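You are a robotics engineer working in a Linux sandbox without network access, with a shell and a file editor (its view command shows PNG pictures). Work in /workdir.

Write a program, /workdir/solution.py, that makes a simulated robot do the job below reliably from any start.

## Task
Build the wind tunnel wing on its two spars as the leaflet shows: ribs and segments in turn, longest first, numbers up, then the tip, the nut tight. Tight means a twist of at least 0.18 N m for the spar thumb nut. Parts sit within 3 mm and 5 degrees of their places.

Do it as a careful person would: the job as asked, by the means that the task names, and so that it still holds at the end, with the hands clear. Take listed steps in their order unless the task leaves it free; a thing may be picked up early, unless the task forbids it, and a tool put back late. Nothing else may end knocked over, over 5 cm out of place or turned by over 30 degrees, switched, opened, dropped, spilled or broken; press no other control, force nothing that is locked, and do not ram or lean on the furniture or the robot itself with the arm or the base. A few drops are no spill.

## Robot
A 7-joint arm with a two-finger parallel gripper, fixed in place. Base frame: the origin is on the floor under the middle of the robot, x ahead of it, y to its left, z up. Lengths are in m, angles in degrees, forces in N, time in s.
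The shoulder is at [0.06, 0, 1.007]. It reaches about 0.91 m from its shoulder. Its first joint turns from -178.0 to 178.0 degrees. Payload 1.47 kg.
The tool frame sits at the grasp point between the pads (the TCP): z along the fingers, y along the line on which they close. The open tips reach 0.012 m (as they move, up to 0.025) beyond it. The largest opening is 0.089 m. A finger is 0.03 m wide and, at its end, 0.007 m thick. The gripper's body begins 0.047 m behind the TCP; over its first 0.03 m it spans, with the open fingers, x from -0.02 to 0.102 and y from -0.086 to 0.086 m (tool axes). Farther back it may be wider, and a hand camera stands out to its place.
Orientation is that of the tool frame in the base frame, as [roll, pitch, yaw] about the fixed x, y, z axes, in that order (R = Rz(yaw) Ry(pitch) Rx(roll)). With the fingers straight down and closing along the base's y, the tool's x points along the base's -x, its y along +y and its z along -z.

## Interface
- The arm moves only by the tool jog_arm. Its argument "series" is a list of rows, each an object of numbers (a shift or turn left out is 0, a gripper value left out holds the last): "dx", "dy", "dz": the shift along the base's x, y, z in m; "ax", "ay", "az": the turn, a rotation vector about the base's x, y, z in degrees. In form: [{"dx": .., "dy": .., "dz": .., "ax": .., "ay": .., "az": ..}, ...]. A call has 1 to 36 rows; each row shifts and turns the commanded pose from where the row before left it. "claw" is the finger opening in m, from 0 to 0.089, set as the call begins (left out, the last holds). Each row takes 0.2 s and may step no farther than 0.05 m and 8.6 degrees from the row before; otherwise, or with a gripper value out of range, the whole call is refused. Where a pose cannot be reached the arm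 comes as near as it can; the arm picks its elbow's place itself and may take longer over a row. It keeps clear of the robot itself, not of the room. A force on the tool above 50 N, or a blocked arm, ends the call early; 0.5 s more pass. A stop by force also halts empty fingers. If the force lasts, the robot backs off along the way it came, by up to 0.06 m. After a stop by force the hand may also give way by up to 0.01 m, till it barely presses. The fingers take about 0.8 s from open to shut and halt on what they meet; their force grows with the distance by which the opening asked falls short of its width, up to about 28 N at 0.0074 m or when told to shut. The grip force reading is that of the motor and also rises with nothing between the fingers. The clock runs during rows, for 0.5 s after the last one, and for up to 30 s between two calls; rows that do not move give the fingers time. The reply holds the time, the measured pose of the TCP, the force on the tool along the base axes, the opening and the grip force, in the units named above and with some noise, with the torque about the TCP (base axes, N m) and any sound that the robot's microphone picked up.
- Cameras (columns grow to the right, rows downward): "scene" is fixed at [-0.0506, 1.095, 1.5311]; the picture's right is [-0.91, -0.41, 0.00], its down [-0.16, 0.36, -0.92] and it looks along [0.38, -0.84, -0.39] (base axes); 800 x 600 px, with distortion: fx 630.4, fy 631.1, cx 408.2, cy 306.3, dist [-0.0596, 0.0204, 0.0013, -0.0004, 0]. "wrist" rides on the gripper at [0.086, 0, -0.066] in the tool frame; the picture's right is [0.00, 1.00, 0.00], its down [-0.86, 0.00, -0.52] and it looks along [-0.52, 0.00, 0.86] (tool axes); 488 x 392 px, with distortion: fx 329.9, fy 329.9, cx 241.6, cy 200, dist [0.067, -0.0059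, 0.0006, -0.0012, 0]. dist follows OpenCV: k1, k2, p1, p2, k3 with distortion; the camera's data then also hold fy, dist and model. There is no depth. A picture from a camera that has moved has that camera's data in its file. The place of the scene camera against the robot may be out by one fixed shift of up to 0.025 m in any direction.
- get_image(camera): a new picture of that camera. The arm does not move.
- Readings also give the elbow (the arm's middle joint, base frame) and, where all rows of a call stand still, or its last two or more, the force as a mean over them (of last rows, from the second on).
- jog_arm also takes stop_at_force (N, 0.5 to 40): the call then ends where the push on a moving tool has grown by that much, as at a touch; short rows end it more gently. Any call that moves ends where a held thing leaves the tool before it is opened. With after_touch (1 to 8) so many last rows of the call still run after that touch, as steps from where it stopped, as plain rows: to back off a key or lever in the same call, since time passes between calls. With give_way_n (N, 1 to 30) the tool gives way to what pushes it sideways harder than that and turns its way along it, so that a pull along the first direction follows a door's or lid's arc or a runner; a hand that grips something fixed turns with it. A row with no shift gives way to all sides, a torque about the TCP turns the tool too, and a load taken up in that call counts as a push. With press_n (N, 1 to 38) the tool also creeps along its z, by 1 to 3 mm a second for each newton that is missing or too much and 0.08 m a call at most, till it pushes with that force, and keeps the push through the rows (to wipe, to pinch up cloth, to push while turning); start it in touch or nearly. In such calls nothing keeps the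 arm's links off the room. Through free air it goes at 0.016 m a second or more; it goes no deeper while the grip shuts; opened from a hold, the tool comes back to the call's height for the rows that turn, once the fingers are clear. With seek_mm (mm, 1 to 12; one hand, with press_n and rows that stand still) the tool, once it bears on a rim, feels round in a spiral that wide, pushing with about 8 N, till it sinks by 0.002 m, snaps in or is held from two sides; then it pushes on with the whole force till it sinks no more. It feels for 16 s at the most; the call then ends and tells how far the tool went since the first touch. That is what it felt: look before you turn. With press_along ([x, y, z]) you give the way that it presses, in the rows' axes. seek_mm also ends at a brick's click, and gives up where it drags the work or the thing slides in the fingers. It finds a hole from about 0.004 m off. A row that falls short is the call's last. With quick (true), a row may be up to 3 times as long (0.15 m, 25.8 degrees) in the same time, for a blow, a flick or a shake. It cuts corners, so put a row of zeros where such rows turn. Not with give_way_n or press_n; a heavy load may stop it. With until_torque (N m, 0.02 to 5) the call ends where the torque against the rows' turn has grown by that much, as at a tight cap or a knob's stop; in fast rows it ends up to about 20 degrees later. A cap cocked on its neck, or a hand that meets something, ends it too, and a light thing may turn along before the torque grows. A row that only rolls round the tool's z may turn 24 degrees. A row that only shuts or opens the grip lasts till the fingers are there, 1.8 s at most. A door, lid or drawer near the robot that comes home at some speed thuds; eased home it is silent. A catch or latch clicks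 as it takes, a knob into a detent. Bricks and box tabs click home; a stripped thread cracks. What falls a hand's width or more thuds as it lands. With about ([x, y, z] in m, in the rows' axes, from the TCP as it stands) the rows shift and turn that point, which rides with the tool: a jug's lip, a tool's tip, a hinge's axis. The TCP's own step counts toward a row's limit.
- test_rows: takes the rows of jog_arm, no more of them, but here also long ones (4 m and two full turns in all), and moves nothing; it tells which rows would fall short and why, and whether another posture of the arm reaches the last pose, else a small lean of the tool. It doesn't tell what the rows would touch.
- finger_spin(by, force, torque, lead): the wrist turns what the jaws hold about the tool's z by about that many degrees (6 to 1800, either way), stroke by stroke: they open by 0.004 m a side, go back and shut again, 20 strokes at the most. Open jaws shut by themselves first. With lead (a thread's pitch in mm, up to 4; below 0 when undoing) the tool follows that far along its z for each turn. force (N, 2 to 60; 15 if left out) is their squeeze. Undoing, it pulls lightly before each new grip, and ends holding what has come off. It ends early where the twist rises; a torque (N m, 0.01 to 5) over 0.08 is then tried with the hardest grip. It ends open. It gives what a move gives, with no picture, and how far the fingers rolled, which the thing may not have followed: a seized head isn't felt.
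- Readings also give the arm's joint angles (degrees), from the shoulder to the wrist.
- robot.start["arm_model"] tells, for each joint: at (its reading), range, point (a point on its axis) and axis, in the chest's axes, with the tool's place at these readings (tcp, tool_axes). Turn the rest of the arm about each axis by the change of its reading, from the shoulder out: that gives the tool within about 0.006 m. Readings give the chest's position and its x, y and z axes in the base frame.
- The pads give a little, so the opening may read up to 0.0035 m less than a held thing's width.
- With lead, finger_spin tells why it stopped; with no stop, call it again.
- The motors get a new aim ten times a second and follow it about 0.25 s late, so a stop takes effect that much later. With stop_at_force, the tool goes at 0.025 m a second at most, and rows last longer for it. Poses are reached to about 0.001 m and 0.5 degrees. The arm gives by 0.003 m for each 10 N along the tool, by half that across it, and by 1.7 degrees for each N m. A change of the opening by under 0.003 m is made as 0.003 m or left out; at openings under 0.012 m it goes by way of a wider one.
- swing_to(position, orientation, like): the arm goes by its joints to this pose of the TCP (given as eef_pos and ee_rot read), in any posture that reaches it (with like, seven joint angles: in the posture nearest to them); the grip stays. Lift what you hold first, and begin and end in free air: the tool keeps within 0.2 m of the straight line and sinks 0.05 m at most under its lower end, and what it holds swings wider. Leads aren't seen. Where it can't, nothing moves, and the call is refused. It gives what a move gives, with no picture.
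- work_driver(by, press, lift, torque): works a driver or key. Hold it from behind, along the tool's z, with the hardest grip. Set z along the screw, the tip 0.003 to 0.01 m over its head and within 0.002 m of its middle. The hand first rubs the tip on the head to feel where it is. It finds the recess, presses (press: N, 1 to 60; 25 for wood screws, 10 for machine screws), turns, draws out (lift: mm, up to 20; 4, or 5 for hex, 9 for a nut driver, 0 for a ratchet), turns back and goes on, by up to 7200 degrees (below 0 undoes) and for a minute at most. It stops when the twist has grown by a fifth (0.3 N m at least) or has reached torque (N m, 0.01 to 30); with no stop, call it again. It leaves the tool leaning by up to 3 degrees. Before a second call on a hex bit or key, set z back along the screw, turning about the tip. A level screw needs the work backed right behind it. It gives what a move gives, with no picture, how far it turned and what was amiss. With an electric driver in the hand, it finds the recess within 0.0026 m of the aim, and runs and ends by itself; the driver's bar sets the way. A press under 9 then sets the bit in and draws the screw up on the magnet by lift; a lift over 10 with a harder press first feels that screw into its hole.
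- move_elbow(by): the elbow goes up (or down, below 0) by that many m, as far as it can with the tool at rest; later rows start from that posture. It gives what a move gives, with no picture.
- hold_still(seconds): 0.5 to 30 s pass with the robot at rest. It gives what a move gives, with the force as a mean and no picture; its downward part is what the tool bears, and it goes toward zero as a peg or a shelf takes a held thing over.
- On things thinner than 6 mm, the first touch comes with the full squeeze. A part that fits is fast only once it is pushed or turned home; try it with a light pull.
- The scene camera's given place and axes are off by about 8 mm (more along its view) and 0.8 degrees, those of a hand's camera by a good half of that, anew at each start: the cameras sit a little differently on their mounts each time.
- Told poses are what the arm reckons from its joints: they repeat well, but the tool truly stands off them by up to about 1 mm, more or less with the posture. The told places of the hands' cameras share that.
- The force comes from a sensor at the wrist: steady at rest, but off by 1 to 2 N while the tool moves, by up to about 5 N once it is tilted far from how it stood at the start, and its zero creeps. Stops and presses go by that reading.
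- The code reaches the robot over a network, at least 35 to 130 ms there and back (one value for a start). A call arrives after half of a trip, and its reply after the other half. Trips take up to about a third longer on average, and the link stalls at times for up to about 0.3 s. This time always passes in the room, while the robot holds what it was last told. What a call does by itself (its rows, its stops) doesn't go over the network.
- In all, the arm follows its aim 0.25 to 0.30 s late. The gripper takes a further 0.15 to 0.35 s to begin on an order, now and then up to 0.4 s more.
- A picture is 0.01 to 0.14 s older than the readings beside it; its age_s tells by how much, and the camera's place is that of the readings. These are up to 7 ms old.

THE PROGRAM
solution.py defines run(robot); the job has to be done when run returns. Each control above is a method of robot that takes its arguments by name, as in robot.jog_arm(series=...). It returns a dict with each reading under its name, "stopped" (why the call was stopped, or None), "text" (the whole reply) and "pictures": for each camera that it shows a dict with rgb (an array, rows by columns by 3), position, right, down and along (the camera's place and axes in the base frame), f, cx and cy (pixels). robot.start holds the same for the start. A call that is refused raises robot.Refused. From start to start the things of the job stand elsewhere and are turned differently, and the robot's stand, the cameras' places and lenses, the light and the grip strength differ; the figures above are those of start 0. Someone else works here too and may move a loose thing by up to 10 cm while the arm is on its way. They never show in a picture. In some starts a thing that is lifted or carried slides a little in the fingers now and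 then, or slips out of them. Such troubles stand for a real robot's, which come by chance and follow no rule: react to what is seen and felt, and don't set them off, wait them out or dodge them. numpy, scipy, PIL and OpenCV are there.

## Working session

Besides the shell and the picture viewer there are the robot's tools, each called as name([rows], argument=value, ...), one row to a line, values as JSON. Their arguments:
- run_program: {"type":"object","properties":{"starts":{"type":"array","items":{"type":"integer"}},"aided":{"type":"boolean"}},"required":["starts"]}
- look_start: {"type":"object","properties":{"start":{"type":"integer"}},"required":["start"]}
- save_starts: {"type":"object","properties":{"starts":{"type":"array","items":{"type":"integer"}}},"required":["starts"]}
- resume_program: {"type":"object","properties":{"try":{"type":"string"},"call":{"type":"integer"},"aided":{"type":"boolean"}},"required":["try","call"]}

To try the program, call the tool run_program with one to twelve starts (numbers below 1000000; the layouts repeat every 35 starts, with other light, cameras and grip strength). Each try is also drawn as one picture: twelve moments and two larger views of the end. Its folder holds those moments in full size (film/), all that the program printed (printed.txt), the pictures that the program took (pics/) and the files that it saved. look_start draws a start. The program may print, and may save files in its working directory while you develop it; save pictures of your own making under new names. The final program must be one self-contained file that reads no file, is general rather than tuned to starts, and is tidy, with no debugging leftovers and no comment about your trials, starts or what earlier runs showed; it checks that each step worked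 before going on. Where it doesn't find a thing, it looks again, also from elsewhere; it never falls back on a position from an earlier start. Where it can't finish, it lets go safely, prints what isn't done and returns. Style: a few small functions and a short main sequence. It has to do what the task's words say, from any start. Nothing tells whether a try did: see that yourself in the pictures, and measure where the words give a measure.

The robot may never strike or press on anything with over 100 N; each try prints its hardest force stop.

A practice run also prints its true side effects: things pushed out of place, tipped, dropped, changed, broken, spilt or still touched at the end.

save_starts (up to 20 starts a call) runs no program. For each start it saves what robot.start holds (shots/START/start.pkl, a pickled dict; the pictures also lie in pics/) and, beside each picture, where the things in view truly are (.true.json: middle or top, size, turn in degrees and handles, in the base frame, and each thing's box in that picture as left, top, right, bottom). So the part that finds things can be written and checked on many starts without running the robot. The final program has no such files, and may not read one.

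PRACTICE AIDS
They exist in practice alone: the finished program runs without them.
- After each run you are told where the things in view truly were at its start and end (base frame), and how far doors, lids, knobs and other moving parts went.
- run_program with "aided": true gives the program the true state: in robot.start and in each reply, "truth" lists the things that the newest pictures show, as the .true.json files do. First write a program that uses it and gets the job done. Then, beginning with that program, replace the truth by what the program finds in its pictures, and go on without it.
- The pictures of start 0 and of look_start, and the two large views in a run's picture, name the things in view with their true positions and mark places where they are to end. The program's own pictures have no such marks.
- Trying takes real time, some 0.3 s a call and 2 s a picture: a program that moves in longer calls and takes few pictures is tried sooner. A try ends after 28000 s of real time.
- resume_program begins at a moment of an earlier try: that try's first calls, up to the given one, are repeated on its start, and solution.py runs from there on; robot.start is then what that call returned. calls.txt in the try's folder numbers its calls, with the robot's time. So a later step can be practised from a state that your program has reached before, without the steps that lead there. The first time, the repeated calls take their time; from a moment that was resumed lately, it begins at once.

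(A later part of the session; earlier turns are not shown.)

```bash
cd /workdir; ls runs | tail -15; ls runs/050_start318 runs/050_start318/pics | head -120; cat runs/050_start318/printed.txt
```

```text
047_start310
048_start310
049_start285
050_start315
050_start316
050_start317
050_start318
050_start319
050_start320
050_start321
050_start322
050_start323
050_start324
050_start325
050_start326
runs/050_start318:
calls.txt
film
film.png
pics
printed.txt
solution.py

runs/050_start318/pics:
000_scene.json
000_scene.png
000_wrist.json
000_wrist.png
004_wrist.json
004_wrist.png
007_wrist.json
007_wrist.png
011_wrist.json
011_wrist.png
014_wrist.json
014_wrist.png
018_wrist.json
018_wrist.png
022_wrist.json
022_wrist.png
025_wrist.json
025_wrist.png
029_wrist.json
029_wrist.png
032_wrist.json
032_wrist.png
036_wrist.json
036_wrist.png
041_wrist.json
041_wrist.png
045_wrist.json
045_wrist.png
048_wrist.json
048_wrist.png
054_wrist.json
054_wrist.png
057_wrist.json
057_wrist.png
061_wrist.json
061_wrist.png
068_wrist.json
068_wrist.png
071_wrist.json
071_wrist.png
075_wrist.json
075_wrist.png
078_wrist.json
078_wrist.png
081_wrist.json
081_wrist.png
085_wrist.json
085_wrist.png
088_wrist.json
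088_wrist.png
091_wrist.json
091_wrist.png
095_wrist.json
095_wrist.png
098_wrist.json
098_wrist.png
107_wrist.json
107_wrist.png
110_wrist.json
110_wrist.png
113_wrist.json
113_wrist.png
117_wrist.json
117_wrist.png
120_wrist.json
120_wrist.png
123_wrist.json
123_wrist.png
127_wrist.json
127_wrist.png
130_wrist.json
130_wrist.png
133_wrist.json
133_wrist.png
136_wrist.json
136_wrist.png
144_wrist.json
144_wrist.png
148_wrist.json
148_wrist.png
151_wrist.json
151_wrist.png
154_wrist.json
154_wrist.png
157_wrist.json
157_wrist.png
161_wrist.json
161_wrist.png
164_wrist.json
164_wrist.png
167_wrist.json
167_wrist.png
170_wrist.json
170_wrist.png
173_wrist.json
173_wrist.png
178_wrist.json
178_wrist.png
181_wrist.json
181_wrist.png
189_wrist.json
189_wrist.png
214_wrist.json
214_wrist.png
220_wrist.json
220_wrist.png
223_wrist.json
223_wrist.png
231_wrist.json
231_wrist.png
248_wrist.json
rib 160: it is not to be seen
rib 160: it is not to be seen
rib 106: it is not to be seen
rib 106: it is not to be seen
rib 106: it is not to be seen
rib 106: it is not to be seen
rib 106: it is not to be seen
rib 106: it is not to be seen
rib 106: it is not to be seen
rib 106: it is not to be seen
Stopped: rib 106 could not be put on. Not done: rib 106, segment 106, tip, nut.
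```

```bash
cd /workdir; cmp solution.py tmp/final_v7.py && echo same; cat src/a_head.py src/c_vision.py
```

```text
same
"""Build the wind tunnel wing: thread ribs, segments and the tip onto two spars, then tighten the thumb nut.

Poses are 4 x 4 matrices in the base frame. A part's own frame lies under its front hole, x towards the tail, z up.
"""
from collections import namedtuple
from functools import cached_property, lru_cache
from itertools import chain, islice, product, takewhile

import cv2
import numpy as np
from numpy.linalg import inv, norm
from scipy.ndimage import gaussian_filter1d
from scipy.optimize import least_squares
from scipy.spatial import KDTree
from scipy.spatial.transform import Rotation

Part = namedtuple('Part', 'name colour chord top_chord height')
PARTS = [part for n, mm in enumerate(range(160, 100, -9)) for part in (
    Part(f'rib {mm}', 'wood', mm / 1000, mm / 1000, 0.005),
    Part(f'segment {mm}', 'white' if n < 5 else 'orange', mm / 1000, (mm - 9) / 1000, 0.021))]
PARTS.append(Part('tip', 'black', 0.097, 0.091, 0.012))
NUT = Part('nut', 'red', 0.027, 0.027, 0.014)

TABLE, RAILS, SEAT, SHOULDER, THREAD, SPAR_TOP = 0.730, 0.744, 0.748, 0.938, 0.947, 0.955
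SPAR_GAP = 0.030
TABLE_COLOUR = np.array([0.446, 0.6, 0.52])
SHOULDER_JOINT = np.array([0.06, 0, 1.007])
TRAVEL_HEIGHT, HOVER, LIFT = 1.05, SPAR_TOP + 0.022, 0.08
THREAD_PITCH, STROKE, TIGHT = 0.001, 45, 0.21
REACH_MARGIN = 0.006
OPEN = 0.089
ATTEMPTS = 8
FLAT, ASKEW = (10, 10, 1e-3, 1e-3, 1e-3, 10), (10, 10, 8, 8, 8, 10)    # how far a pose may be off, in mm and degrees


class Failed(Exception):
    """A step did not work."""


# ---------------------------------------------------------------- geometry

def pose(xyz=(0, 0, 0), yaw=0.0, pitch=0.0, roll=0.0):
    T = np.eye(4)
    T[:3, :3] = Rotation.from_euler('ZXY', [yaw, roll, pitch], degrees=True).as_matrix()
    T[:3, 3] = xyz
    return T


def hand_pose(xyz, yaw, tilt=0.0, lean=0.0):
    """Fingers down, looking along yaw; the wrist is tilted to the camera's side and leant to the right."""
    return pose(xyz, yaw, 180 - tilt, lean)


def nudge(x):
    """The pose of a shift in mm and a rotation vector in degrees."""
    T = np.eye(4)
    T[:3, :3] = cv2.Rodrigues(np.radians(np.array(x[3:6], float)))[0]
    T[:3, 3] = np.asarray(x[:3]) / 1000
    return T


def shifted(T, x=0.0, y=0.0, z=0.0):
    T = T.copy()
    T[:3, 3] += x, y, z
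    return T


def apply(T, points):
    return np.asarray(points) @ T[:3, :3].T + T[:3, 3]


def unit(v):
    return v / np.maximum(norm(v, axis=-1, keepdims=True), 1e-12)


def lifted_to(T, z):
    return shifted(T, z=z - T[2, 3])


def turned(T, rotation):
    """T turned on the spot by a rotation vector in the base frame."""
    return shifted(nudge([0, 0, 0, *rotation]) @ shifted(T, *-T[:3, 3]), *T[:3, 3])


def tilt_onto(v, direction):
    """The shortest rotation that turns v to this direction."""
    return np.degrees(np.arccos(np.clip(v @ direction, -1, 1))) * unit(np.cross(v, direction))


def heading(v):
    return np.degrees(np.arctan2(v[1], v[0]))


def turn_between(A, B):
    return Rotation.from_matrix(B[:3, :3] @ A[:3, :3].T).as_rotvec(degrees=True)


# ---------------------------------------------------------------- shapes

def airfoil(chord):
    u = (1 - np.cos(np.linspace(0, np.pi, 19))) / 2
    naca = 0.2969 * np.sqrt(u) - 0.126 * u - 0.3516 * u ** 2 + 0.2843 * u ** 3 - 0.1036 * u ** 4
    half = 1.095 * chord * naca + 0.0006 * u
    return np.c_[(np.r_[u, u[::-1]] - 0.28) * chord, np.r_[-half, half[::-1]]]


def circle(radius, x=0.0):
    angle = np.linspace(0, 2 * np.pi, 17)
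    return np.c_[x + radius * np.cos(angle), radius * np.sin(angle)]


def rectangle(x0, x1, half_width):
    return np.array([[x0, -half_width], [x1, -half_width], [x1, half_width], [x0, half_width], [x0, -half_width]])


def width(part):
    return part.chord if part is NUT else 0.22 * part.chord


def middle(part):
    return np.array([0 if part is NUT else 0.22 * part.chord, 0, part.height / 2])


def outline(part, top=False):
    chord = part.top_chord if top else part.chord
    return circle(chord / 2) if part is NUT else airfoil(chord)


def edges_of(line, z, fractions=(0.17, 0.5, 0.83)):
    """Rows of point and direction along a level line that has the material on its left."""
    a, b = np.c_[line[:-1], np.full(len(line) - 1, z)], np.c_[line[1:], np.full(len(line) - 1, z)]
    return np.concatenate([np.c_[a + (b - a) * f, unit(b - a)] for f in fractions])


@lru_cache(None)
def edge_model(part):
    """The edges of the top face, of the foot and of the holes."""
    holes = [circle(0.0032)] if part is NUT else [circle(0.0035), circle(0.003, SPAR_GAP)]
    return (edges_of(outline(part, top=True), part.height), edges_of(outline(part), 0),
            np.concatenate([edges_of(hole[::-1], part.height, [0]) for hole in holes]))


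def body(part, T):
    return apply(T, np.concatenate(edge_model(part)[:2])[:, :3])


def silhouette(part, T, view, inner=False):
    """The edges between a face that the camera sees and one that it does not; with inner, all that it sees."""
    top, foot, _ = edge_model(part)
    eye = apply(inv(T), view.camera[:3, 3])
    if part.colour == 'wood':    # a rib's dark walls hide its lower edge
        return top if eye[2] > 0 else foot
    up, shows = (top - foot)[:, :3], np.logical_or if inner else np.logical_xor
    wall = np.sum(unit(np.cross(foot[:, 3:], up)) * unit(eye - foot[:, :3]), 1) > 0.02
    ends = [i for i in range(len(wall) // 3) if wall[i] != wall[i - 1] and abs(unit(eye)[2]) < 0.6]
    sides = [[np.r_[foot[i, :3] + s * up[i], unit(up[i])] for s in np.linspace(0.1, 0.9, 6)] for i in ends]
    return np.concatenate([top[shows(wall, eye[2] > part.height)], foot[shows(wall, eye[2] < 0)], *sides])


def hole_edges(part, T, view):
    """The rims of the holes on the face that is turned to the camera, if any is."""
    facing = unit(apply(inv(T), view.camera[:3, 3]))[2]
    return (edge_model(part)[2] - [0, 0, part.height * (facing < 0), 0, 0, 0])[:None if abs(facing) > 0.4 else 0]


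def ways_to_lie(part, T, rolls):
    """Poses on the table or the rails under the part at T, either way round and rolled by these angles."""
    level = min((TABLE, RAILS), key=lambda z: abs(z - body(part, T)[:, 2].min()))
    for roll in rolls:
        centre = *apply(T, middle(part))[:2], level + (width(part) if roll % 180 else part.height) / 2
        for yaw in (0, 180) if part is not NUT else range(0, 180, 30 if roll else 180):
            yield pose(centre, heading(T[:, 0]) + yaw, roll=roll) @ pose(-middle(part))


def spar_edges(T, view):
    """Both flanks of both spars, as far as the view shows them; T stands at the front spar's shoulder."""
    eye = apply(inv(T), view.camera[:3, 3])
    edges = []
    for (x, radius), side in product([(0, 0.003), (SPAR_GAP, 0.0025)], (1, -1)):
        flank = [x, 0, 0] + side * radius * unit(np.cross(eye - [x, 0, 0], [0, 0, 1]))
        edges += [np.r_[flank - [0, 0, depth], 0, 0, side] for depth in np.linspace(0.008, 0.17, 50)]
    edges = np.array(edges)
    return edges[view.unhidden(view.project(T, edges[:, :3]))]


# ---------------------------------------------------------------- pictures

class View:
    """A picture of the wrist camera; mount is how the camera truly sits against its told place."""

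    def __init__(self, picture, mount=np.eye(4)):
        self.image = picture['rgb'].astype(np.float32) / 255
        self.camera = camera_pose(picture) @ mount
        self.focal = np.array([picture['f'], picture['fy']])
        self.centre = np.array([picture['cx'], picture['cy']])
        self.distortion = picture['dist'][:4]

    def project(self, T, points):
        local = apply(inv(self.camera) @ T, points)
        x, y = np.clip(local[:, :2] / np.maximum(local[:, 2:], 1e-3), -2, 2).T
        k1, k2, p1, p2 = self.distortion
        r = x * x + y * y
        gain = 1 + k1 * r + k2 * r * r
        return np.c_[x * gain + 2 * p1 * x * y + p2 * (r + 2 * x * x),
                     y * gain + p1 * (r + 2 * y * y) + 2 * p2 * x * y] * self.focal + self.centre

    def inside(self, pixels):
        return np.all((pixels > 4) & (pixels < np.array(self.image.shape[1::-1]) - 5), 1)

    def unhidden(self, pixels):
        """Inside the picture and not behind the open fingers."""
        right, down = ((pixels - self.centre) / self.focal).T
        return self.inside(pixels) & ((down < 0.17) | (abs(right) < 0.33))

    @cached_property
    def masks(self):
        """Where the picture shows each colour, once it is white-balanced on the table top."""
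        image = cv2.GaussianBlur(self.image, (0, 0), 0.8)
        hue, saturation, _ = cv2.split(cv2.cvtColor(image, cv2.COLOR_RGB2HSV))
        green = (hue > 85) & (hue < 190) & (saturation > 0.12)
        gain = TABLE_COLOUR / np.median(image[green], 0) if green.sum() > 2000 else np.ones(3)
        image = np.float32(np.minimum(image * gain / gain.min(), 1))
        hue, saturation, value = cv2.split(cv2.cvtColor(image, cv2.COLOR_RGB2HSV))
        table = np.percentile(value[green], 70) if green.sum() > 2000 else 0.6
        return {'green': green,
                'wood': (hue > 28) & (hue < 70) & (saturation > 0.1) & (saturation < 0.58) & (value > 0.85 * table),
                'orange': (hue > 11) & (hue < 50) & (saturation > 0.48),
                'red': ((hue < 11) | (hue > 335)) & (saturation > 0.15) & (value > 0.2),
                'white': (saturation < 0.13) & (value > 1.02 * table),
                'black': (value < 0.4 * table) | (~green & (saturation < 0.3) & (value < 0.75 * table))}

    def find_edges(self, pixels, normals, span):
        """Offset and strength of the best edge within span pixels along each normal."""
        if not len(pixels):
            return np.zeros((2, 0))
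        steps = np.arange(-span - 2, span + 2.01, 0.25)
        grid = (pixels[:, None] + steps[:, None] * normals[:, None]).astype(np.float32)
        profile = cv2.remap(self.image, grid[..., 0], grid[..., 1], cv2.INTER_CUBIC)
        slope = 4 * norm(gaussian_filter1d(profile, 2.4, axis=1, order=1), axis=2)
        peaks = (slope[:, 8:-8] >= slope[:, 7:-9]) & (slope[:, 8:-8] >= slope[:, 9:-7])
        score = peaks * (np.sqrt(slope) * np.exp(-0.5 * (steps / span) ** 2))[:, 8:-8]
        row, best = np.arange(len(pixels)), score.argmax(1) + 8
        a, b, c = slope[row, best - 1], slope[row, best], slope[row, best + 1]
        offset = steps[best] + 0.125 * np.clip((a - c) / (a - 2 * b + c - 1e-9), -1, 1)
        return offset, np.clip(b / 0.06, 0, 1) * peaks.any(1) * self.inside(pixels)


def fit(scene, spreads, spans):
    """Lay model edges on those in the pictures. Returns x and the share of the model that lies on an edge.

    scene(x) lists (view, pose, edges); x starts at 0, give or take spreads.
    One more unknown takes up the glow around bright things.
    """
    prior = np.diag(1 / np.square(np.r_[spreads, 0.3]))
    x = np.zeros(len(prior))

    def misses(x):
        return x[-1] + np.concatenate([np.sum((view.project(T, points) - targets) * normals, 1)
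                                       for (view, T, _), (points, targets, normals) in zip(scene(x[:-1]), found)])

    for span in spans:
        found, strength, inside = [], [], 0
        for view, T, edges in scene(x[:-1]):
            pixels = view.project(T, edges[:, :3])
            normals = unit(view.project(T, edges[:, :3] + 1e-4 * edges[:, 3:]) - pixels) @ [[0, -1], [1, 0]]
            offset, weight = view.find_edges(pixels, normals, span)
            found.append((edges[:, :3], pixels + offset[:, None] * normals, normals))
            strength, inside = np.r_[strength, weight], inside + view.inside(pixels).sum()
        miss = misses(x)
        J = np.transpose([(misses(x + 0.01 * e) - miss) / 0.01 for e in np.eye(len(x))])
        for _ in range(4):
            weight = strength / (1 + (miss / max(0.4, span / 4)) ** 2)
            x = x - np.linalg.solve(J.T @ (J * weight[:, None]) + prior, J.T @ (weight * miss) + prior @ x)
            miss = misses(x)
    return x[:-1], np.sum(strength * np.exp(-(miss / 0.7) ** 2)) / max(inside, len(miss) / 2, 1)


def fit_shape(T, sights, spreads, spans):
    x, share = fit(lambda x: [(view, T @ nudge(x), edges) for view, edges in sights], spreads, spans)
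    return T @ nudge(x), share


def best(fits):
    return max(fits, key=lambda found: found[1], default=(None, 0))


def fit_part(part, T, views, spreads=FLAT, reach=12):
    """The part's pose near T by its silhouette and holes, sought with and without the help of its inner edges."""
    def sights(T):
        return [(view, np.r_[silhouette(part, T, view), hole_edges(part, T, view)]) for view in views]

    spans = (reach, reach * 2 // 3, reach // 2, reach // 3)
    spreads = (*spreads[:5], 1e-3) if part is NUT else spreads
    rough = [fit_shape(T, edges, spreads, spans)[0]
             for edges in (sights(T), [(view, silhouette(part, T, view, inner=True)) for view in views])]
    return best(fit_shape(T, sights(T), spreads, (3, 2, 2)) for T in rough)


def fit_flat(part, T, views, reach=12):
    return best(fit_part(part, way, views, FLAT, reach) for way in ways_to_lie(part, T, [0]))


def fit_lying(part, T, views, reach=12):
    """The pose of a part that lies near T: flat, unless it fits clearly better askew, on its side or upside down."""
    def refit(way):
        return fit_part(part, fit_part(part, way, views, ASKEW, reach)[0], views, ASKEW, 6)

    flat = fit_flat(part, T, views, reach)
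    if flat[1] > 0.75:
        return flat
    rolls = {'wood': [0], 'red': [0, 90]}.get(part.colour, [0, 90, -90, 180])    # ribs and nut are alike on both faces
    askew, other = refit(T), best(map(refit, ways_to_lie(part, T, rolls)))
    found = other if other[1] > askew[1] + 0.06 else askew
    return found if found[1] > max(flat[1] + 0.1, 0.65) else flat


def fit_held(part, T, view):
    """The pose of a part in the hand, which may have slid or swung between the pads."""
    spreads, fits = (5, 1, 3, 2, 5, 2), []
    for dx, pitch in sorted(product((0, -8, 8), (0, 8, -8, 16, -16, 24, -24, 32)), key=norm):
        fits += [fit_part(part, T @ nudge([dx, 0, 0, 0, pitch, 0]), [view], spreads, reach) for reach in (9, 18)]
        if best(fits)[1] > 0.8:
            break
    return best(fits)


def colour_share(part, T, view, colour):
    """How much of the part's top face has this colour."""
    line = 0.7 * outline(part, top=True)
    pixels = view.project(T, np.c_[line, np.full(len(line), part.height)])
    return view.masks[colour][tuple(np.int32(pixels[view.inside(pixels)].T[::-1]))].mean()


def shows_number(part, T, view):
    """Whether there is dark print between the holes of the part's top face."""
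    pixels = view.project(T, list(product(np.linspace(0.008, 0.023, 30), np.linspace(-0.003, 0.003, 9), [part.height])))
    dark, light = np.percentile(cv2.remap(view.image.sum(2), np.float32([pixels]), None, cv2.INTER_LINEAR), [5, 80])
    return dark < 0.8 * light


def showing(part, T, views):
    """The views that show all of the part, the nearest first; failing that, those that show much of it."""
    shares = {view: view.unhidden(view.project(T, edge_model(part)[0][:, :3])).mean() for view in views}
    chosen = [view for view in views if shares[view] == 1] or [view for view in views if shares[view] > 0.4]
    return sorted(chosen, key=lambda view: norm((view.camera - T)[:3, 3]))


CELL = 0.003
GRID = np.stack(np.meshgrid(np.arange(0.2, 1.0, CELL), np.arange(-0.8, 0.7, CELL), [0.0]), -1)[:, :, 0]


def colour_map(views, colour, z):
    """For each cell of the grid at height z, the share of the views that show that colour there."""
    hits = seen = 0
    for view in views:
        pixels = view.project(pose((0, 0, z)), GRID.reshape(-1, 3)).astype(np.float32)
        visible = view.unhidden(pixels).reshape(GRID.shape[:2])
        mask = np.float32(view.masks[colour])
        hits += visible * cv2.remap(mask, pixels.reshape(*visible.shape, 2), None, cv2.INTER_LINEAR)
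        seen += visible
    return cv2.GaussianBlur(np.float32(hits / np.maximum(seen, 1)), (0, 0), 1.2)


def matches(colours, shape, z, yaws):
    """Poses and scores, the best first, where the shape is filled with the colour and its surroundings are not."""
    centre = (shape.min(0) + shape.max(0)) / 2
    radius = int(norm(shape - centre, axis=1).max() / CELL) + 6
    scores = []
    for yaw in yaws:
        filled = np.zeros((2 * radius + 1,) * 2, np.uint8)
        cv2.fillPoly(filled, [np.int32(16 * ((shape - centre) @ pose(yaw=yaw)[:2, :2].T / CELL + radius))], 1, shift=4)
        around = cv2.dilate(filled, np.ones((7, 7))) - filled
        scores.append(cv2.filter2D(colours, -1, filled / filled.sum() - around / around.sum()))
    score, turn = np.max(scores, 0), np.argmax(scores, 0)
    while score.max() > 0.2:
        cell = np.unravel_index(score.argmax(), score.shape)
        T = pose(GRID[cell] + [0, 0, z], yaws[turn[cell]])
        yield T @ pose((*-centre, 0)), score[cell]
        score[norm(apply(inv(T), GRID)[..., :2] / (0.6 * np.ptp(shape, axis=0) + 0.008), axis=2) < 1] = 0


def find_parts(parts, views, area=1, jointly=4):
    """Where these parts lie, as far as the views show them. Each spot goes to the part that fits it best."""
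    def free(part, T):
        return part not in places and all(norm((apply(T, middle(part)) - apply(P, middle(other)))[:2]) > 0.018
                                          for other, P in places.items())

    def allot(fits, least):
        for part, T, share, _ in sorted(fits, key=lambda found: -found[2] - found[3] / 2):
            if share > least and free(part, T):
                places[part] = T
                print(part.name, round(share,2), [round(float(np.degrees(np.arccos(min(1,T[2,2])))))], end='; ') #DBG

    spots, places = [], {}
    for colour in {part.colour for part in parts}:
        kin, z = [part for part in parts if part.colour == colour], RAILS if colour == 'wood' else TABLE
        colours = colour_map(views, colour, z + kin[0].height / 2) * area
        for part in kin:
            found = islice(matches(colours, outline(part), z, range(0, 360, 360 if part is NUT else 5)), len(kin) + 3)
            spots += [(part, T, score, seeing[:jointly]) for T, score in found if (seeing := showing(part, T, views))]
    allot([(part, *fit_flat(part, T, seeing, 9), score) for part, T, score, seeing in spots], 0.7)
    if jointly > 1:
        allot([(part, *fit_lying(part, lifted_to(T, z), seeing, 9), score)
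               for part, T, score, seeing in spots if free(part, T) for z in (TABLE, RAILS)], 0.5)
    return places


def calibrate(things, spreads):
    """The camera's offset that makes all views agree, and the poses that follow. things: (pose, [(view, edges)])."""
    def places(x):
        return [T @ nudge([dx, dy, 0, 0, 0, turn]) for (T, _), (dx, dy, turn) in zip(things, x[6:].reshape(-1, 3))]

    def scene(x):
        back = inv(nudge(x[:6]))
        return [(view, view.camera @ back @ inv(view.camera) @ T, edges)
                for T, (_, sights) in zip(places(x), things) for view, edges in sights]

    x, share = fit(scene, list(spreads) + [10] * 3 * len(things), (12, 8, 5, 3, 2, 2))
    print('mount',x[:6].round(2),share.round(2)) #DBG
    return nudge(x[:6]), places(x), share


def find_spars(views):
    """The spars stand on a white strip that lies across the robot's front, the round nose to the left."""
    strip = rectangle(-0.053, 0.118, 0.024)
    fits = []
    for T, _ in islice(matches(colour_map(views, 'white', SEAT), strip, SEAT, range(-120, -59, 2)), 4):
        edges = edges_of(strip, 0, np.linspace(0.1, 0.9, 12))
        seeing = [view for view in views if view.unhidden(view.project(T, edges[:, :3])).mean() > 0.8]
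        if seeing:
            T, _ = fit_shape(T, [(view, edges) for view in seeing], FLAT, (8, 5, 3, 2))
            T = lifted_to(T, SHOULDER)
            fits.append(fit_shape(T, [(view, spar_edges(T, view)) for view in seeing], FLAT, (8, 5, 3, 2, 2)))
    T, share = best(fits)
    return T if share > 0.6 else None


def table_corners(views):
    """The lowest and the highest x and y of the green table top."""
    return np.percentile(GRID[colour_map(views, 'green', TABLE) > 0.7][:, :2], [0.5, 99.5], axis=0)


def find_leaflet(views):
    """Points on the face of the leaflet, which leans back from its foot, and the grid cells that it leaves free."""
    found = matches(colour_map(views, 'white', TABLE), rectangle(0, 0.1, 0.21), TABLE, range(-20, 21, 2))
    foot, _ = next(found, (pose((2, 0, 0)), 0))
    face = [(0.25 * z - 0.01, y, z) for y, z in product(np.linspace(-0.24, 0.24, 33), np.linspace(0, 0.28, 20))]
    cells = apply(inv(foot), GRID)
    return apply(foot, face), (cells[..., 0] < 0.005) | (abs(cells[..., 1]) > 0.23)
```

```bash
cd /workdir; cat src/e_job.py
```

```text
# ---------------------------------------------------------------- the job

def survey_poses(turn=0):
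    """An arc over the table and back, looking from either side; each turn takes other standpoints."""
    arcs = [(b, -1) for b in (44, 21, -2, -25, -46)] + [(b, 1) for b in (-54, -33, -11, 11, 33)]
    radius, offset = (0.46, 0.40, 0.52)[turn % 3], (0, -8, 8, 4)[turn % 4]
    return [hand_pose(SHOULDER_JOINT + apply(pose(yaw=b + offset), (radius, 0, 0.093)),
                      b + offset + 90 * side, -15, -10 * side) for b, side in arcs]


class Job:
    def __init__(self, robot):
        self.arm = Arm(robot)
        self.mount = self.close_mount = np.eye(4)    # the camera's offset, as found from above and at the spars
        self.spars = self.table = self.area = None
        self.leaflet = self.rack = np.zeros((0, 3))
        self.felt = []         # points that the fingers ran into on their way down to the next part
        self.todo = PARTS + [NUT]
        self.places = {}       # where the loose parts lie
        self.searches = 0      # how often the table has been searched for the next part
        self.last_pick = None  # where the part in the hand lay, and the tool's pose there
        self.gap = np.inf      # how wide it is between the pads
        self.nut_up = np.array([0, 0, 1])    # where the nut's upper face is taken to point

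    def look(self):
        return View(self.arm.picture(), self.close_mount)

    def rise(self):
        if self.arm.goal[2, 3] < TRAVEL_HEIGHT - 0.005 and not self.arm.move(*way_up(self.arm.goal)):
            raise Failed('the way up is blocked')

    def swing(self, T):
        self.rise()
        if abs(bearing(T) - bearing(self.arm.goal)) > 70:
            self.arm.swing(survey_poses()[2])
        if not self.arm.swing(T):
            raise Failed('the arm does not get there')

    def survey(self, turn):
        pictures = []
        for T in survey_poses(turn):
            self.swing(T)
            pictures.append(self.arm.picture())
        return pictures

    def get_bearings(self, turn):
        """Calibrate the camera on the ribs, then find everything."""
        pictures = self.survey(turn)
        for _ in range(2):
            views = [View(picture, self.mount) for picture in pictures]
            ribs = find_parts(PARTS[:-1:2], views, jointly=1)
            if len(ribs) < 3:
                raise Failed('the ribs are not to be seen')
            things = [(T, [(view, edge_model(rib)[0]) for view in showing(rib, T, views)]) for rib, T in ribs.items()]
            self.mount = self.close_mount = self.mount @ calibrate(things, (4, 4, 4, 0.6, 0.6, 0.6))[0]
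        views = [View(picture, self.mount) for picture in pictures]
        self.spars, self.table, (self.leaflet, beside) = find_spars(views), table_corners(views), find_leaflet(views)
        if self.spars is None:
            raise Failed('the spars are not to be seen')
        on_table = np.all((GRID[..., :2] > self.table[0] - 0.06) & (GRID[..., :2] < self.table[1] + 0.06), 2)
        self.area = on_table & beside & (norm((GRID - self.spars[:3, 3])[..., :2], axis=2) > 0.025)
        self.rack = np.concatenate([apply(T, edges_of(rectangle(-0.06, 0.06, 0.03) + middle(rib)[:2], 0)[:, :3])
                                    for rib, T in ribs.items()])
        self.places = find_parts(self.todo, views, self.area)

    def measure_spars(self):
        """Look at the spars from both ends of the stand, close to the poses in which the parts go on."""
        views = []
        for yaw, x in (0, -0.055), (180, 0.085):
            poses = [within_reach(self.spars @ pose((x, y, 0.065), roll=5) @ hand_pose((0, 0, 0), yaw, 6))
                     for y in (-0.09, -0.03, 0.03)]
            self.swing(within_reach(lifted_to(poses[0], TRAVEL_HEIGHT)))
            for T in poses:
                self.arm.move(T)
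                views.append(self.look())
        things = [(self.spars, [(view, spar_edges(self.spars, view)) for view in views])]
        offset, (self.spars,), share = calibrate(things, (0.5, 0.5, 0.5, 0.1, 0.1, 0.1))
        log('spars', self.spars[:3, 3], heading(self.spars[:, 0]), share) #DBG
        if share < 0.6:
            raise Failed('the spars are not where they seemed to be')
        self.close_mount = self.mount @ offset

    def prepare(self):
        """Find the parts and the spars, from other standpoints if need be."""
        for turn in range(4):
            try:
                self.get_bearings(turn)
                return self.measure_spars()
            except Failed as trouble:
                print(f'Looking again: {trouble}.')
        raise Failed('the work cannot be made out')

    def obstacles(self, but):
        """Points on all that the hand has to keep clear of, but for one part."""
        spars = [(x + dx, dy, -depth) for x, dx, dy, depth in
                 product((0, SPAR_GAP), (-0.008, 0.008), (-0.008, 0.008), np.arange(-0.022, 0.19, 0.01))]
        plate = edges_of(rectangle(-0.063, 0.128, 0.063), 0.742 - SHOULDER, np.linspace(0, 1, 20))[:, :3]
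        wing = {part: lifted_to(self.spars, seat_of(part)) for part in PARTS if part not in self.todo}
        parts = [apply(T, edge_model(part)[0][:, :3]) for part, T in (self.places | wing).items() if part is not but]
        return np.concatenate([apply(self.spars, np.r_[spars, plate]), self.leaflet, *parts, *self.felt])

    def as_known(self, part, T):
        """The nut looks the same from both faces, so its pose is turned over where that suits what is known of it."""
        if part is NUT:
            T = T @ pose((0, 0, part.height), roll=180) if T[:3, 2] @ self.nut_up < -0.2 else T
            self.nut_up = T[:3, 2]
        return T

    def locate(self, part):
        """Where the part lies. A known place serves once; after that the table is searched again."""
        if part not in self.places:
            self.arm.claw(OPEN)
            views = [View(picture, self.mount) for picture in self.survey(self.searches)]
            self.places = find_parts(self.todo, views, self.area)
            self.searches += 1
        if part not in self.places:
            raise Failed('it is not to be seen')
        return self.as_known(part, self.places.pop(part))

    def lift(self, tool):
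        """Poses from a grip up to the carrying height, away from the table's edge."""
        inwards = np.clip(tool[:2, 3], self.table[0] + 0.06, self.table[1] - 0.06) - tool[:2, 3]
        return [shifted(tool, z=0.028), shifted(tool, *inwards, LIFT)]

    def can_take(self, tool, gap, obstacles):
        path = [tool, shifted(tool, z=LIFT), *self.lift(tool), *way_up(tool)]
        return abs(wrist_roll(tool)) < 160 and has_room(path, hand_boxes(gap + 0.010), obstacles)

    def recognise(self, part, expected):
        """The part's pose from close by, provided that no part of a similar size fits the picture better."""
        view = self.look()
        T, share = fit_lying(part, expected, [view])
        rivals = [fit_part(other, T @ pose(middle(part) - middle(other)), [view])[1] for other in self.todo
                  if other is not part and other.colour == part.colour and abs(other.chord - part.chord) < 0.01]
        log('seen', part.name, T[:3, 3], heading(T[:, 0]), share, np.round(rivals, 2)); T[2, 2] < 0.99999 and log('askew', turn_between(pose(yaw=heading(T[:, 0])), T).round(1)) #DBG
        if share < 0.45 or share < max(rivals, default=0) - 0.1:
            raise Failed('it is no longer where it was')
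        if part in PARTS[1::2] and T[2, 2] > 0.85 and not shows_number(part, T, view):
            T = next(ways_to_lie(part, expected, [180]))
        T = self.as_known(part, T)
        if norm(turn_between(expected, T)) > 30:
            self.places[part] = T
            raise Failed('it does not lie as it seemed to')
        return T

    def holds(self):
        return 0.6 * self.gap < self.arm.reply['opening'] < self.gap + 0.006 and self.arm.reply['grasp_force'] > 5

    def take(self, part, T, G, gap):
        """Come down on the part, looking twice on the way, then grip and lift it."""
        log('GRIP', part.name, turn_between(hand_pose((0, 0, 0), heading(-(T @ G)[:, 0])), T @ G).round(), round(wrist_roll(T @ G))) #DBG
        arm, path = self.arm, way_up(T @ G)
        self.swing(path[-1])
        if not arm.move(*path[::-1], claw=gap + 0.010):
            raise Failed('the arm does not get there')
        for height in (0.03, 0):
            T = self.recognise(part, T)
            if not arm.move(shifted(T @ G, z=height), step=0.025 if height else 0.004, stop_at_force=4):
                arm.move(shifted(arm.pose, z=0.001))
        short = (arm.pose - T @ G)[2, 3]
        if short > 0.004:
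            tips = product([0], (-gap / 2 - 0.008, gap / 2 + 0.008), (0.012, 0.018, 0.024))
            self.felt.append(apply(arm.pose, list(tips)))
        if short > (0.011 if part.colour == 'wood' else part.height - 0.005):
            raise Failed('something is in the way of the fingers')
        self.last_pick, self.gap = (T, arm.goal), gap
        arm.claw(0)
        if not (self.holds() and arm.move(*self.lift(arm.goal)) and self.holds()):
            raise Failed('the grip did not hold')

    def pick(self, part):
        """Take the part in a grip that suits the spars, another one after each further search. Returns the grip."""
        for _ in range(3):
            T, obstacles = self.locate(part), self.obstacles(part)
            options = [] if T[2, 2] < 0.85 else nut_grips(T, self.spars) if part is NUT else grips(part, T)
            free = (G for G in options if self.can_take(T @ G, width(part), obstacles))
            if first := list(islice(free, max(self.searches, 1))):
                self.take(part, T, first[-1], width(part))
                return first[-1]
            self.set_right(part, T)
        raise Failed('it does not lie so that it can be put on')

    def open_ground(self, part, T):
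        """Points of the table within easy reach, first those that are near T and far from all things and the edge."""
        cells = GRID[::8, ::8][self.area[::8, ::8]][:, :2]
        cells = cells[abs(norm(cells - SHOULDER_JOINT[:2], axis=1) - 0.57) < 0.15]
        things = KDTree(np.r_[self.obstacles(part), self.rack][:, :2]).query(cells)[0]
        room = np.minimum(np.c_[things, cells - self.table[0], self.table[1] - cells].min(1), 0.12)
        return cells[np.argsort(0.06 * norm(cells - T[:2, 3], axis=1) - room)[:40]]

    def release_pose(self, part, T, G, boxes):
        """The tool's pose that sets the part down on open ground, slanted like T, with the hand pointing sideways."""
        obstacles, centred = self.obstacles(part), shifted(T, *-apply(T, middle(part)))
        height = TABLE - min(body(part, centred)[:, 2].min(), lowest_point(centred @ G, boxes))
        for cell in self.open_ground(part, T):
            tools = [pose((*cell, height), yaw) @ centred @ G for yaw in range(0, 360, 20)]
            tools.sort(key=lambda tool: abs(tool[:2, 2] @ unit(cell) - 0.15) + abs(wrist_roll(tool)) / 600)
            for tool in tools:
                path = [tool, tool @ pose((0, 0, -0.05)), shifted(tool, z=LIFT)]
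                if abs(wrist_roll(tool)) < 140 and has_room(path, boxes, obstacles):
                    return tool
        raise Failed('there is no room to set it down')

    def set_right(self, part, T):
        """Move a part that lies badly to open ground and let it go there so that it comes to rest on its foot."""
        arm, obstacles = self.arm, self.obstacles(part)
        for G, gap, turn in handholds(part, T):
            if self.can_take(T @ G, gap, obstacles):
                break
        else:
            raise Failed('no grip reaches it')
        release = self.release_pose(part, turned(T, turn), G, hand_boxes(gap + 0.010))
        log('\nRIGHT', T[:3, 3], T[2, 2], gap * 1000, turn.round(), release[:3, 3], release[:3, 2].round(2), round(wrist_roll(release))) #DBG
        self.take(part, T, G, gap)
        upright = [turned(tool, tilt_onto(tool[:3, 2], [0, 0, -1])) for tool in (arm.goal, release)]
        self.carry(part, G, *upright, shifted(release, z=0.03))
        if part is NUT:
            self.nut_up = (release @ inv(G))[:3, 2]
        arm.move(shifted(release, z=-0.003), step=0.004, stop_at_force=3)
        arm.move(shifted(arm.pose, z=0.003))
        arm.claw(gap + 0.010)
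        arm.move(arm.goal @ pose((0, 0, -0.05)), step=0.008)
        self.rise()

    def put_back(self, part):
        """Lay a part that is still in the hand down where it came from, and lift the hand clear."""
        arm = self.arm
        if self.holds():
            T, tool = self.last_pick
            out, back = way_up(arm.goal), way_up(tool)[::-1]
            if arm.move(*out) and arm.move(*arm.crossing(out[-1], back[0]), *back, shifted(tool, z=0.028)):
                self.places[part] = T
            arm.move(lifted_to(arm.goal, tool[2, 3]), step=0.004, stop_at_force=4)
        arm.claw(width(part) + 0.012)
        self.rise()

    def bare_spot(self, part, G, goal):
        """A pose like goal beside the stand, over as bare a piece of the table as there is."""
        obstacles = self.obstacles(part)
        things = KDTree(np.r_[obstacles, self.rack][:, :2])
        spots = [shifted(goal, *radius * pose(yaw=180 + angle)[:2, 0])
                 for radius, angle in product((0.15, 0.19), (0, 15, -15, 30, -30, 45, -45, 60, -60))]
        spots.sort(key=lambda T: -min(0.04, things.query(body(part, T)[:, :2])[0].min()))
        heights = np.linspace(0.81, HOVER, 5)
        return next((T for T in spots if can_carry([lifted_to(T, z) @ G for z in heights], part, G, obstacles)),
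                    shifted(goal, x=-0.15))

    def carry(self, part, G, *stations):
        """Take the held part past these tool poses, as low as the way is free, and straight up or down to the last."""
        arm, obstacles = self.arm, self.obstacles(part)
        for z in np.linspace(arm.goal[2, 3], TRAVEL_HEIGHT, 8):
            path = [within_reach(lifted_to(arm.goal, z))]
            for tool in stations:
                path += arm.crossing(path[-1], lifted_to(tool, z))
            if can_carry(path, part, G, obstacles):
                break
        z > arm.goal[2, 3] and log('high road', z) #DBG
        if not arm.move(*path, stations[-1]):
            raise Failed('it was lost or held up on the way')

    def bring(self, part, G, goal):
        """Carry the part to the stand and look at how it sits in the hand. Returns the true grip."""
        arm = self.arm
        self.carry(part, G, lifted_to(self.bare_spot(part, G, goal), HOVER) @ G)
        view = self.look()
        tool = view.camera @ inv(np.mean(arm.cameras, 0) @ self.close_mount)
        T, share = fit_held(part, tool @ inv(G), view)
        D = G @ inv(tool) @ T; log('held', part.name, (D[:3, 3] * 1000).round(1), turn_between(np.eye(4), D).round(1), share) #DBG
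        if share < 0.5 or not self.holds():
            raise Failed('it is not in the hand as it should be')
        return inv(T) @ tool

    def on_spars(self, part, G, z):
        """The tool's pose with the held part's foot at height z on the spars, leaning only if the reach demands it."""
        if part is NUT:
            return within_reach(nut_frame(self.spars, G, z, STROKE) @ G)
        pivot = np.clip(SPAR_TOP - z, 0, part.height) / 2
        poses = [lifted_to(self.spars, z + pivot) @ pose(roll=roll) @ shifted(G, z=-pivot)
                 for roll in np.arange(0, 12, 0.25)]
        return next((T for T in poses if reach_left(T) > REACH_MARGIN), poses[-1])

    def feel(self, radius):
        """Press lightly on what blocks the part, spiral round and wag its tail, so that it drops over the spar."""
        start, axis = shifted(self.arm.goal, z=-0.0015), pose(self.spars[:3, 3])
        spiral = [pose(radius * s * np.array([np.cos(19 * s), np.sin(19 * s), 0]),
                       yaw=1200 * radius * np.sin(4 * np.pi * s)) for s in np.linspace(0, 1, 33)]
        self.arm.move(*[axis @ T @ inv(axis) @ start for T in spiral], start)

    def slip_on(self, part, G, heights):
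        """Put the held part over the spars, height by height, feeling for the way. Returns the grip as felt."""
        arm = self.arm
        hover, close = self.on_spars(part, G, HOVER), self.on_spars(part, G, SPAR_TOP + 0.003)
        if not (arm.move(lifted_to(arm.goal, hover[2, 3]), hover) and arm.move(close, step=0.006)):
            raise Failed('it did not get over the spars')
        zero, _ = arm.rest()
        for z in heights:
            for radius in (0.0015, 0.002, 0.003, 0.004, None):
                arm.move(self.on_spars(part, G, z), step=0.0015, stop_at_force=3)
                push = (arm.rest()[0] - zero) * [1, 1, 0]
                log('hole', round(1000 * (arm.pose @ inv(G))[2, 3], 1), push[:2].round(1), ((arm.pose - arm.goal)[:2, 3] * 1000).round(1)) #DBG
                if norm(push) > 0.8:    # yield to the spars
                    aside = min(norm(push) / 3000 + 0.0002, 0.0015) * unit(push)
                    G = shifted(G, *aside @ (arm.pose @ inv(G))[:3, :3])
                    arm.move(shifted(arm.goal, *aside))
                    log('yield', (aside[:2] * 1000).round(1)) #DBG
                if not self.holds() or (arm.pose @ inv(G))[2, 3] < z + 0.004:
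                    break
                log('BLOCKED', round(1000 * (arm.pose @ inv(G))[2, 3], 1)) #DBG
                if radius is None:
                    arm.move(self.on_spars(part, G, SPAR_TOP), hover)
                    raise Failed('it does not go onto the spars')
                self.feel(radius)
            if not self.holds():
                break
        return G

    def slide_down(self, part, G, start):
        """Follow the spars down towards the part's seat for as long as the hand's body clears them."""
        lowest, obstacles = seat_of(part) + (0.010 if part.colour == 'wood' else 0.001), self.obstacles(part)
        path = [self.on_spars(part, G, z) for z in np.arange(start, lowest, -0.004)]
        self.arm.move(*takewhile(lambda T: has_room([T], hand_boxes(0)[4:], obstacles), path), stop_at_force=6)

    def thread(self, part):
        """Put the part over both spars, lower it as far as the hand can go, and let it slide to its seat."""
        arm = self.arm
        G = self.bring(part, self.pick(part), self.spars)
        G = self.slip_on(part, G, (SPAR_TOP - 0.009, SHOULDER - 0.007))
        if self.holds():
            self.slide_down(part, G, SHOULDER - 0.008)
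        release = lifted_to(self.spars, (arm.pose @ inv(G))[2, 3])
        arm.claw(width(part) + 0.012)
        arm.move(self.on_spars(part, G, SHOULDER), self.on_spars(part, G, HOVER))
        view = self.look()
        T, share = fit_part(part, release, [view], (0.5, 0.5, 8, 0.3, 4, 1))
        log('release', round(1000 * release[2, 3]), round(1000 * T[2, 3]), share) #DBG
        if share > 0.55 and T[2, 3] > seat_of(part) + 0.012:
            log('HANGS') #DBG
            G = grip(part, self.spars, 0 if G[0, 0] < 0 else 180, 0, 0) @ pose((0, 0, -part.height))
            arm.move(self.on_spars(part, G, HOVER), claw=0.013)
            self.slide_down(part, G, SPAR_TOP)
            arm.move(self.on_spars(part, G, SHOULDER), self.on_spars(part, G, HOVER), claw=OPEN)
            view = self.look()
        self.confirm(part, view)

    def seated(self, part, view):
        """Whether the top of the wing has the part's colour and, for the parts near enough to tell, its height."""
        seat = lifted_to(self.spars, seat_of(part))
        T, share = fit_part(part, seat, [view], (0.5, 0.5, 5, 0.3, 0.3, 1))
        below = (PARTS + [NUT])[(PARTS + [NUT]).index(part) - 1].colour if part is not PARTS[0] else 'white'
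        log('seated', part.name, round((T - seat)[2, 3] * 1000, 1), share, colour_share(part, seat, view, part.colour), colour_share(part, seat, view, below)) #DBG
        if part in (PARTS[-1], NUT):
            return share > 0.45 and -0.006 < (T - seat)[2, 3] < 0.003
        return colour_share(part, seat, view, part.colour) > colour_share(part, seat, view, below)

    def confirm(self, part, view):
        """Make sure that the part is on its seat. If the view does not show it there, look again from either side."""
        above = within_reach(shifted(self.arm.goal, z=0.03))
        views = (self.look() for y in (0.03, -0.03) if self.arm.move(above, within_reach(shifted(above, y=y))))
        if not any(self.seated(part, view) for view in chain([view], views)):
            raise Failed('it is not on the wing')

    def regrip(self, arc):
        """Take the nut anew at the start of the arc. Returns what the twist reads with the fingers open."""
        arm = self.arm
        arm.claw(0.037)
        arm.move(arc[len(arc) // 2], arc[0])
        _, zero = arm.rest()
        arm.claw(0)
        if not self.holds():
            raise Failed('it is not on the spar')
        return zero

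    def idle_drift(self, arc):
        """How the twist reading changes along the arc with open fingers, as it does when the hand is slanted."""
        self.arm.claw(0.037)
        stops, readings = range(0, len(arc), 6), []
        for stop in stops:
            self.arm.move(arc[stop])
            readings.append(self.arm.rest()[1])
        curve = np.polyval(np.polyfit(stops, readings, 2), range(len(arc)))
        log('drift', np.round(readings, 2), (curve - curve[0])[::6].round(2)) #DBG
        return curve - curve[0]

    def binds(self, arc, drift):
        """Run the nut down by one stroke and tell whether it has begun to bind."""
        zero, limit = self.regrip(arc) + drift[-1], TIGHT / 1.5
        bound = not self.arm.move(*arc[::2], until_torque=limit) or self.arm.rest()[1] - zero > limit
        log('stroke', 0, self.arm.reply['wrist_torque'][2] - zero, round(norm(self.arm.reply['contact_force']), 1)) #DBG
        return bound

    def tighten(self, arc, drift):
        """Turn the nut in small steps until it is well tight or the fingers slip. Returns the twist it bore."""
        zero, peak = self.regrip(arc), -np.inf
        for T, idle in zip(arc, drift):
            self.arm.move(T)
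            twist = self.arm.rest()[1] - idle
            log('stroke', 0, twist - zero, 'step') #DBG
            peak = max(peak, twist)
            if twist - zero > 1.6 * TIGHT or (peak - zero > TIGHT and twist < peak - 0.06):
                break
        self.arm.claw(0.037)
        log('borne', peak + idle - self.arm.reply['wrist_torque'][2]) #DBG
        return peak - np.mean([self.arm.rest()[1] - idle for _ in range(3)])

    def catch_thread(self, G):
        """Push the nut lightly onto the thread. Wrong way up, it does not catch and goes right down."""
        arm = self.arm
        arm.move(self.on_spars(NUT, G, seat_of(NUT)), step=0.001, stop_at_force=3)
        arm.rest()
        log('thread at', round((arm.pose @ inv(G))[2, 3] * 1000, 1)) #DBG
        if self.holds() and (arm.pose @ inv(G))[2, 3] < (seat_of(NUT) + THREAD) / 2:
            self.nut_up = np.array([0, 0, -1])
            arm.move(self.on_spars(NUT, G, HOVER), step=0.006)
            raise Failed('it does not catch the thread this way up')

    def screw_on(self):
        """Set the nut on the front spar and turn it down until it is tight."""
        arm, G = self.arm, self.pick(NUT)
        self.catch_thread(self.slip_on(NUT, self.bring(NUT, G, nut_frame(self.spars, G, HOVER, STROKE)), [THREAD]))
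        checkpoint(self) #DBG
        arcs = [stroke(self.spars, G, n) for n in range(50)]
        drift = self.idle_drift(arcs[0])
        tight = any(self.binds(arc, drift) and self.tighten(arc, drift) > TIGHT for arc in arcs)
        arm.claw(0.05)
        log() #DBG
        if not tight:
            raise Failed('it does not come tight')
        self.confirm(NUT, self.look())

    def fit_on(self, part):
        """Put one part on, starting over whenever a step fails."""
        self.felt, self.searches = [], 0
        for _ in range(ATTEMPTS):
            try:
                if part is NUT:
                    self.screw_on()
                else:
                    self.thread(part)
                self.todo.remove(part)
                checkpoint(self) #DBG
                return
            except Failed as trouble:
                print(f'{part.name}: {trouble}')
                self.put_back(part)
        raise Failed(f'{part.name} could not be put on')


def run(robot):
    job = Job(robot)
    try:
        job.prepare()
        checkpoint(job) #DBG
        for part in PARTS + [NUT]:
            job.fit_on(part)
        job.rise()
    except Failed as trouble:
        print(f'Stopped: {trouble}. Not done: {", ".join(part.name for part in job.todo)}.')
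```

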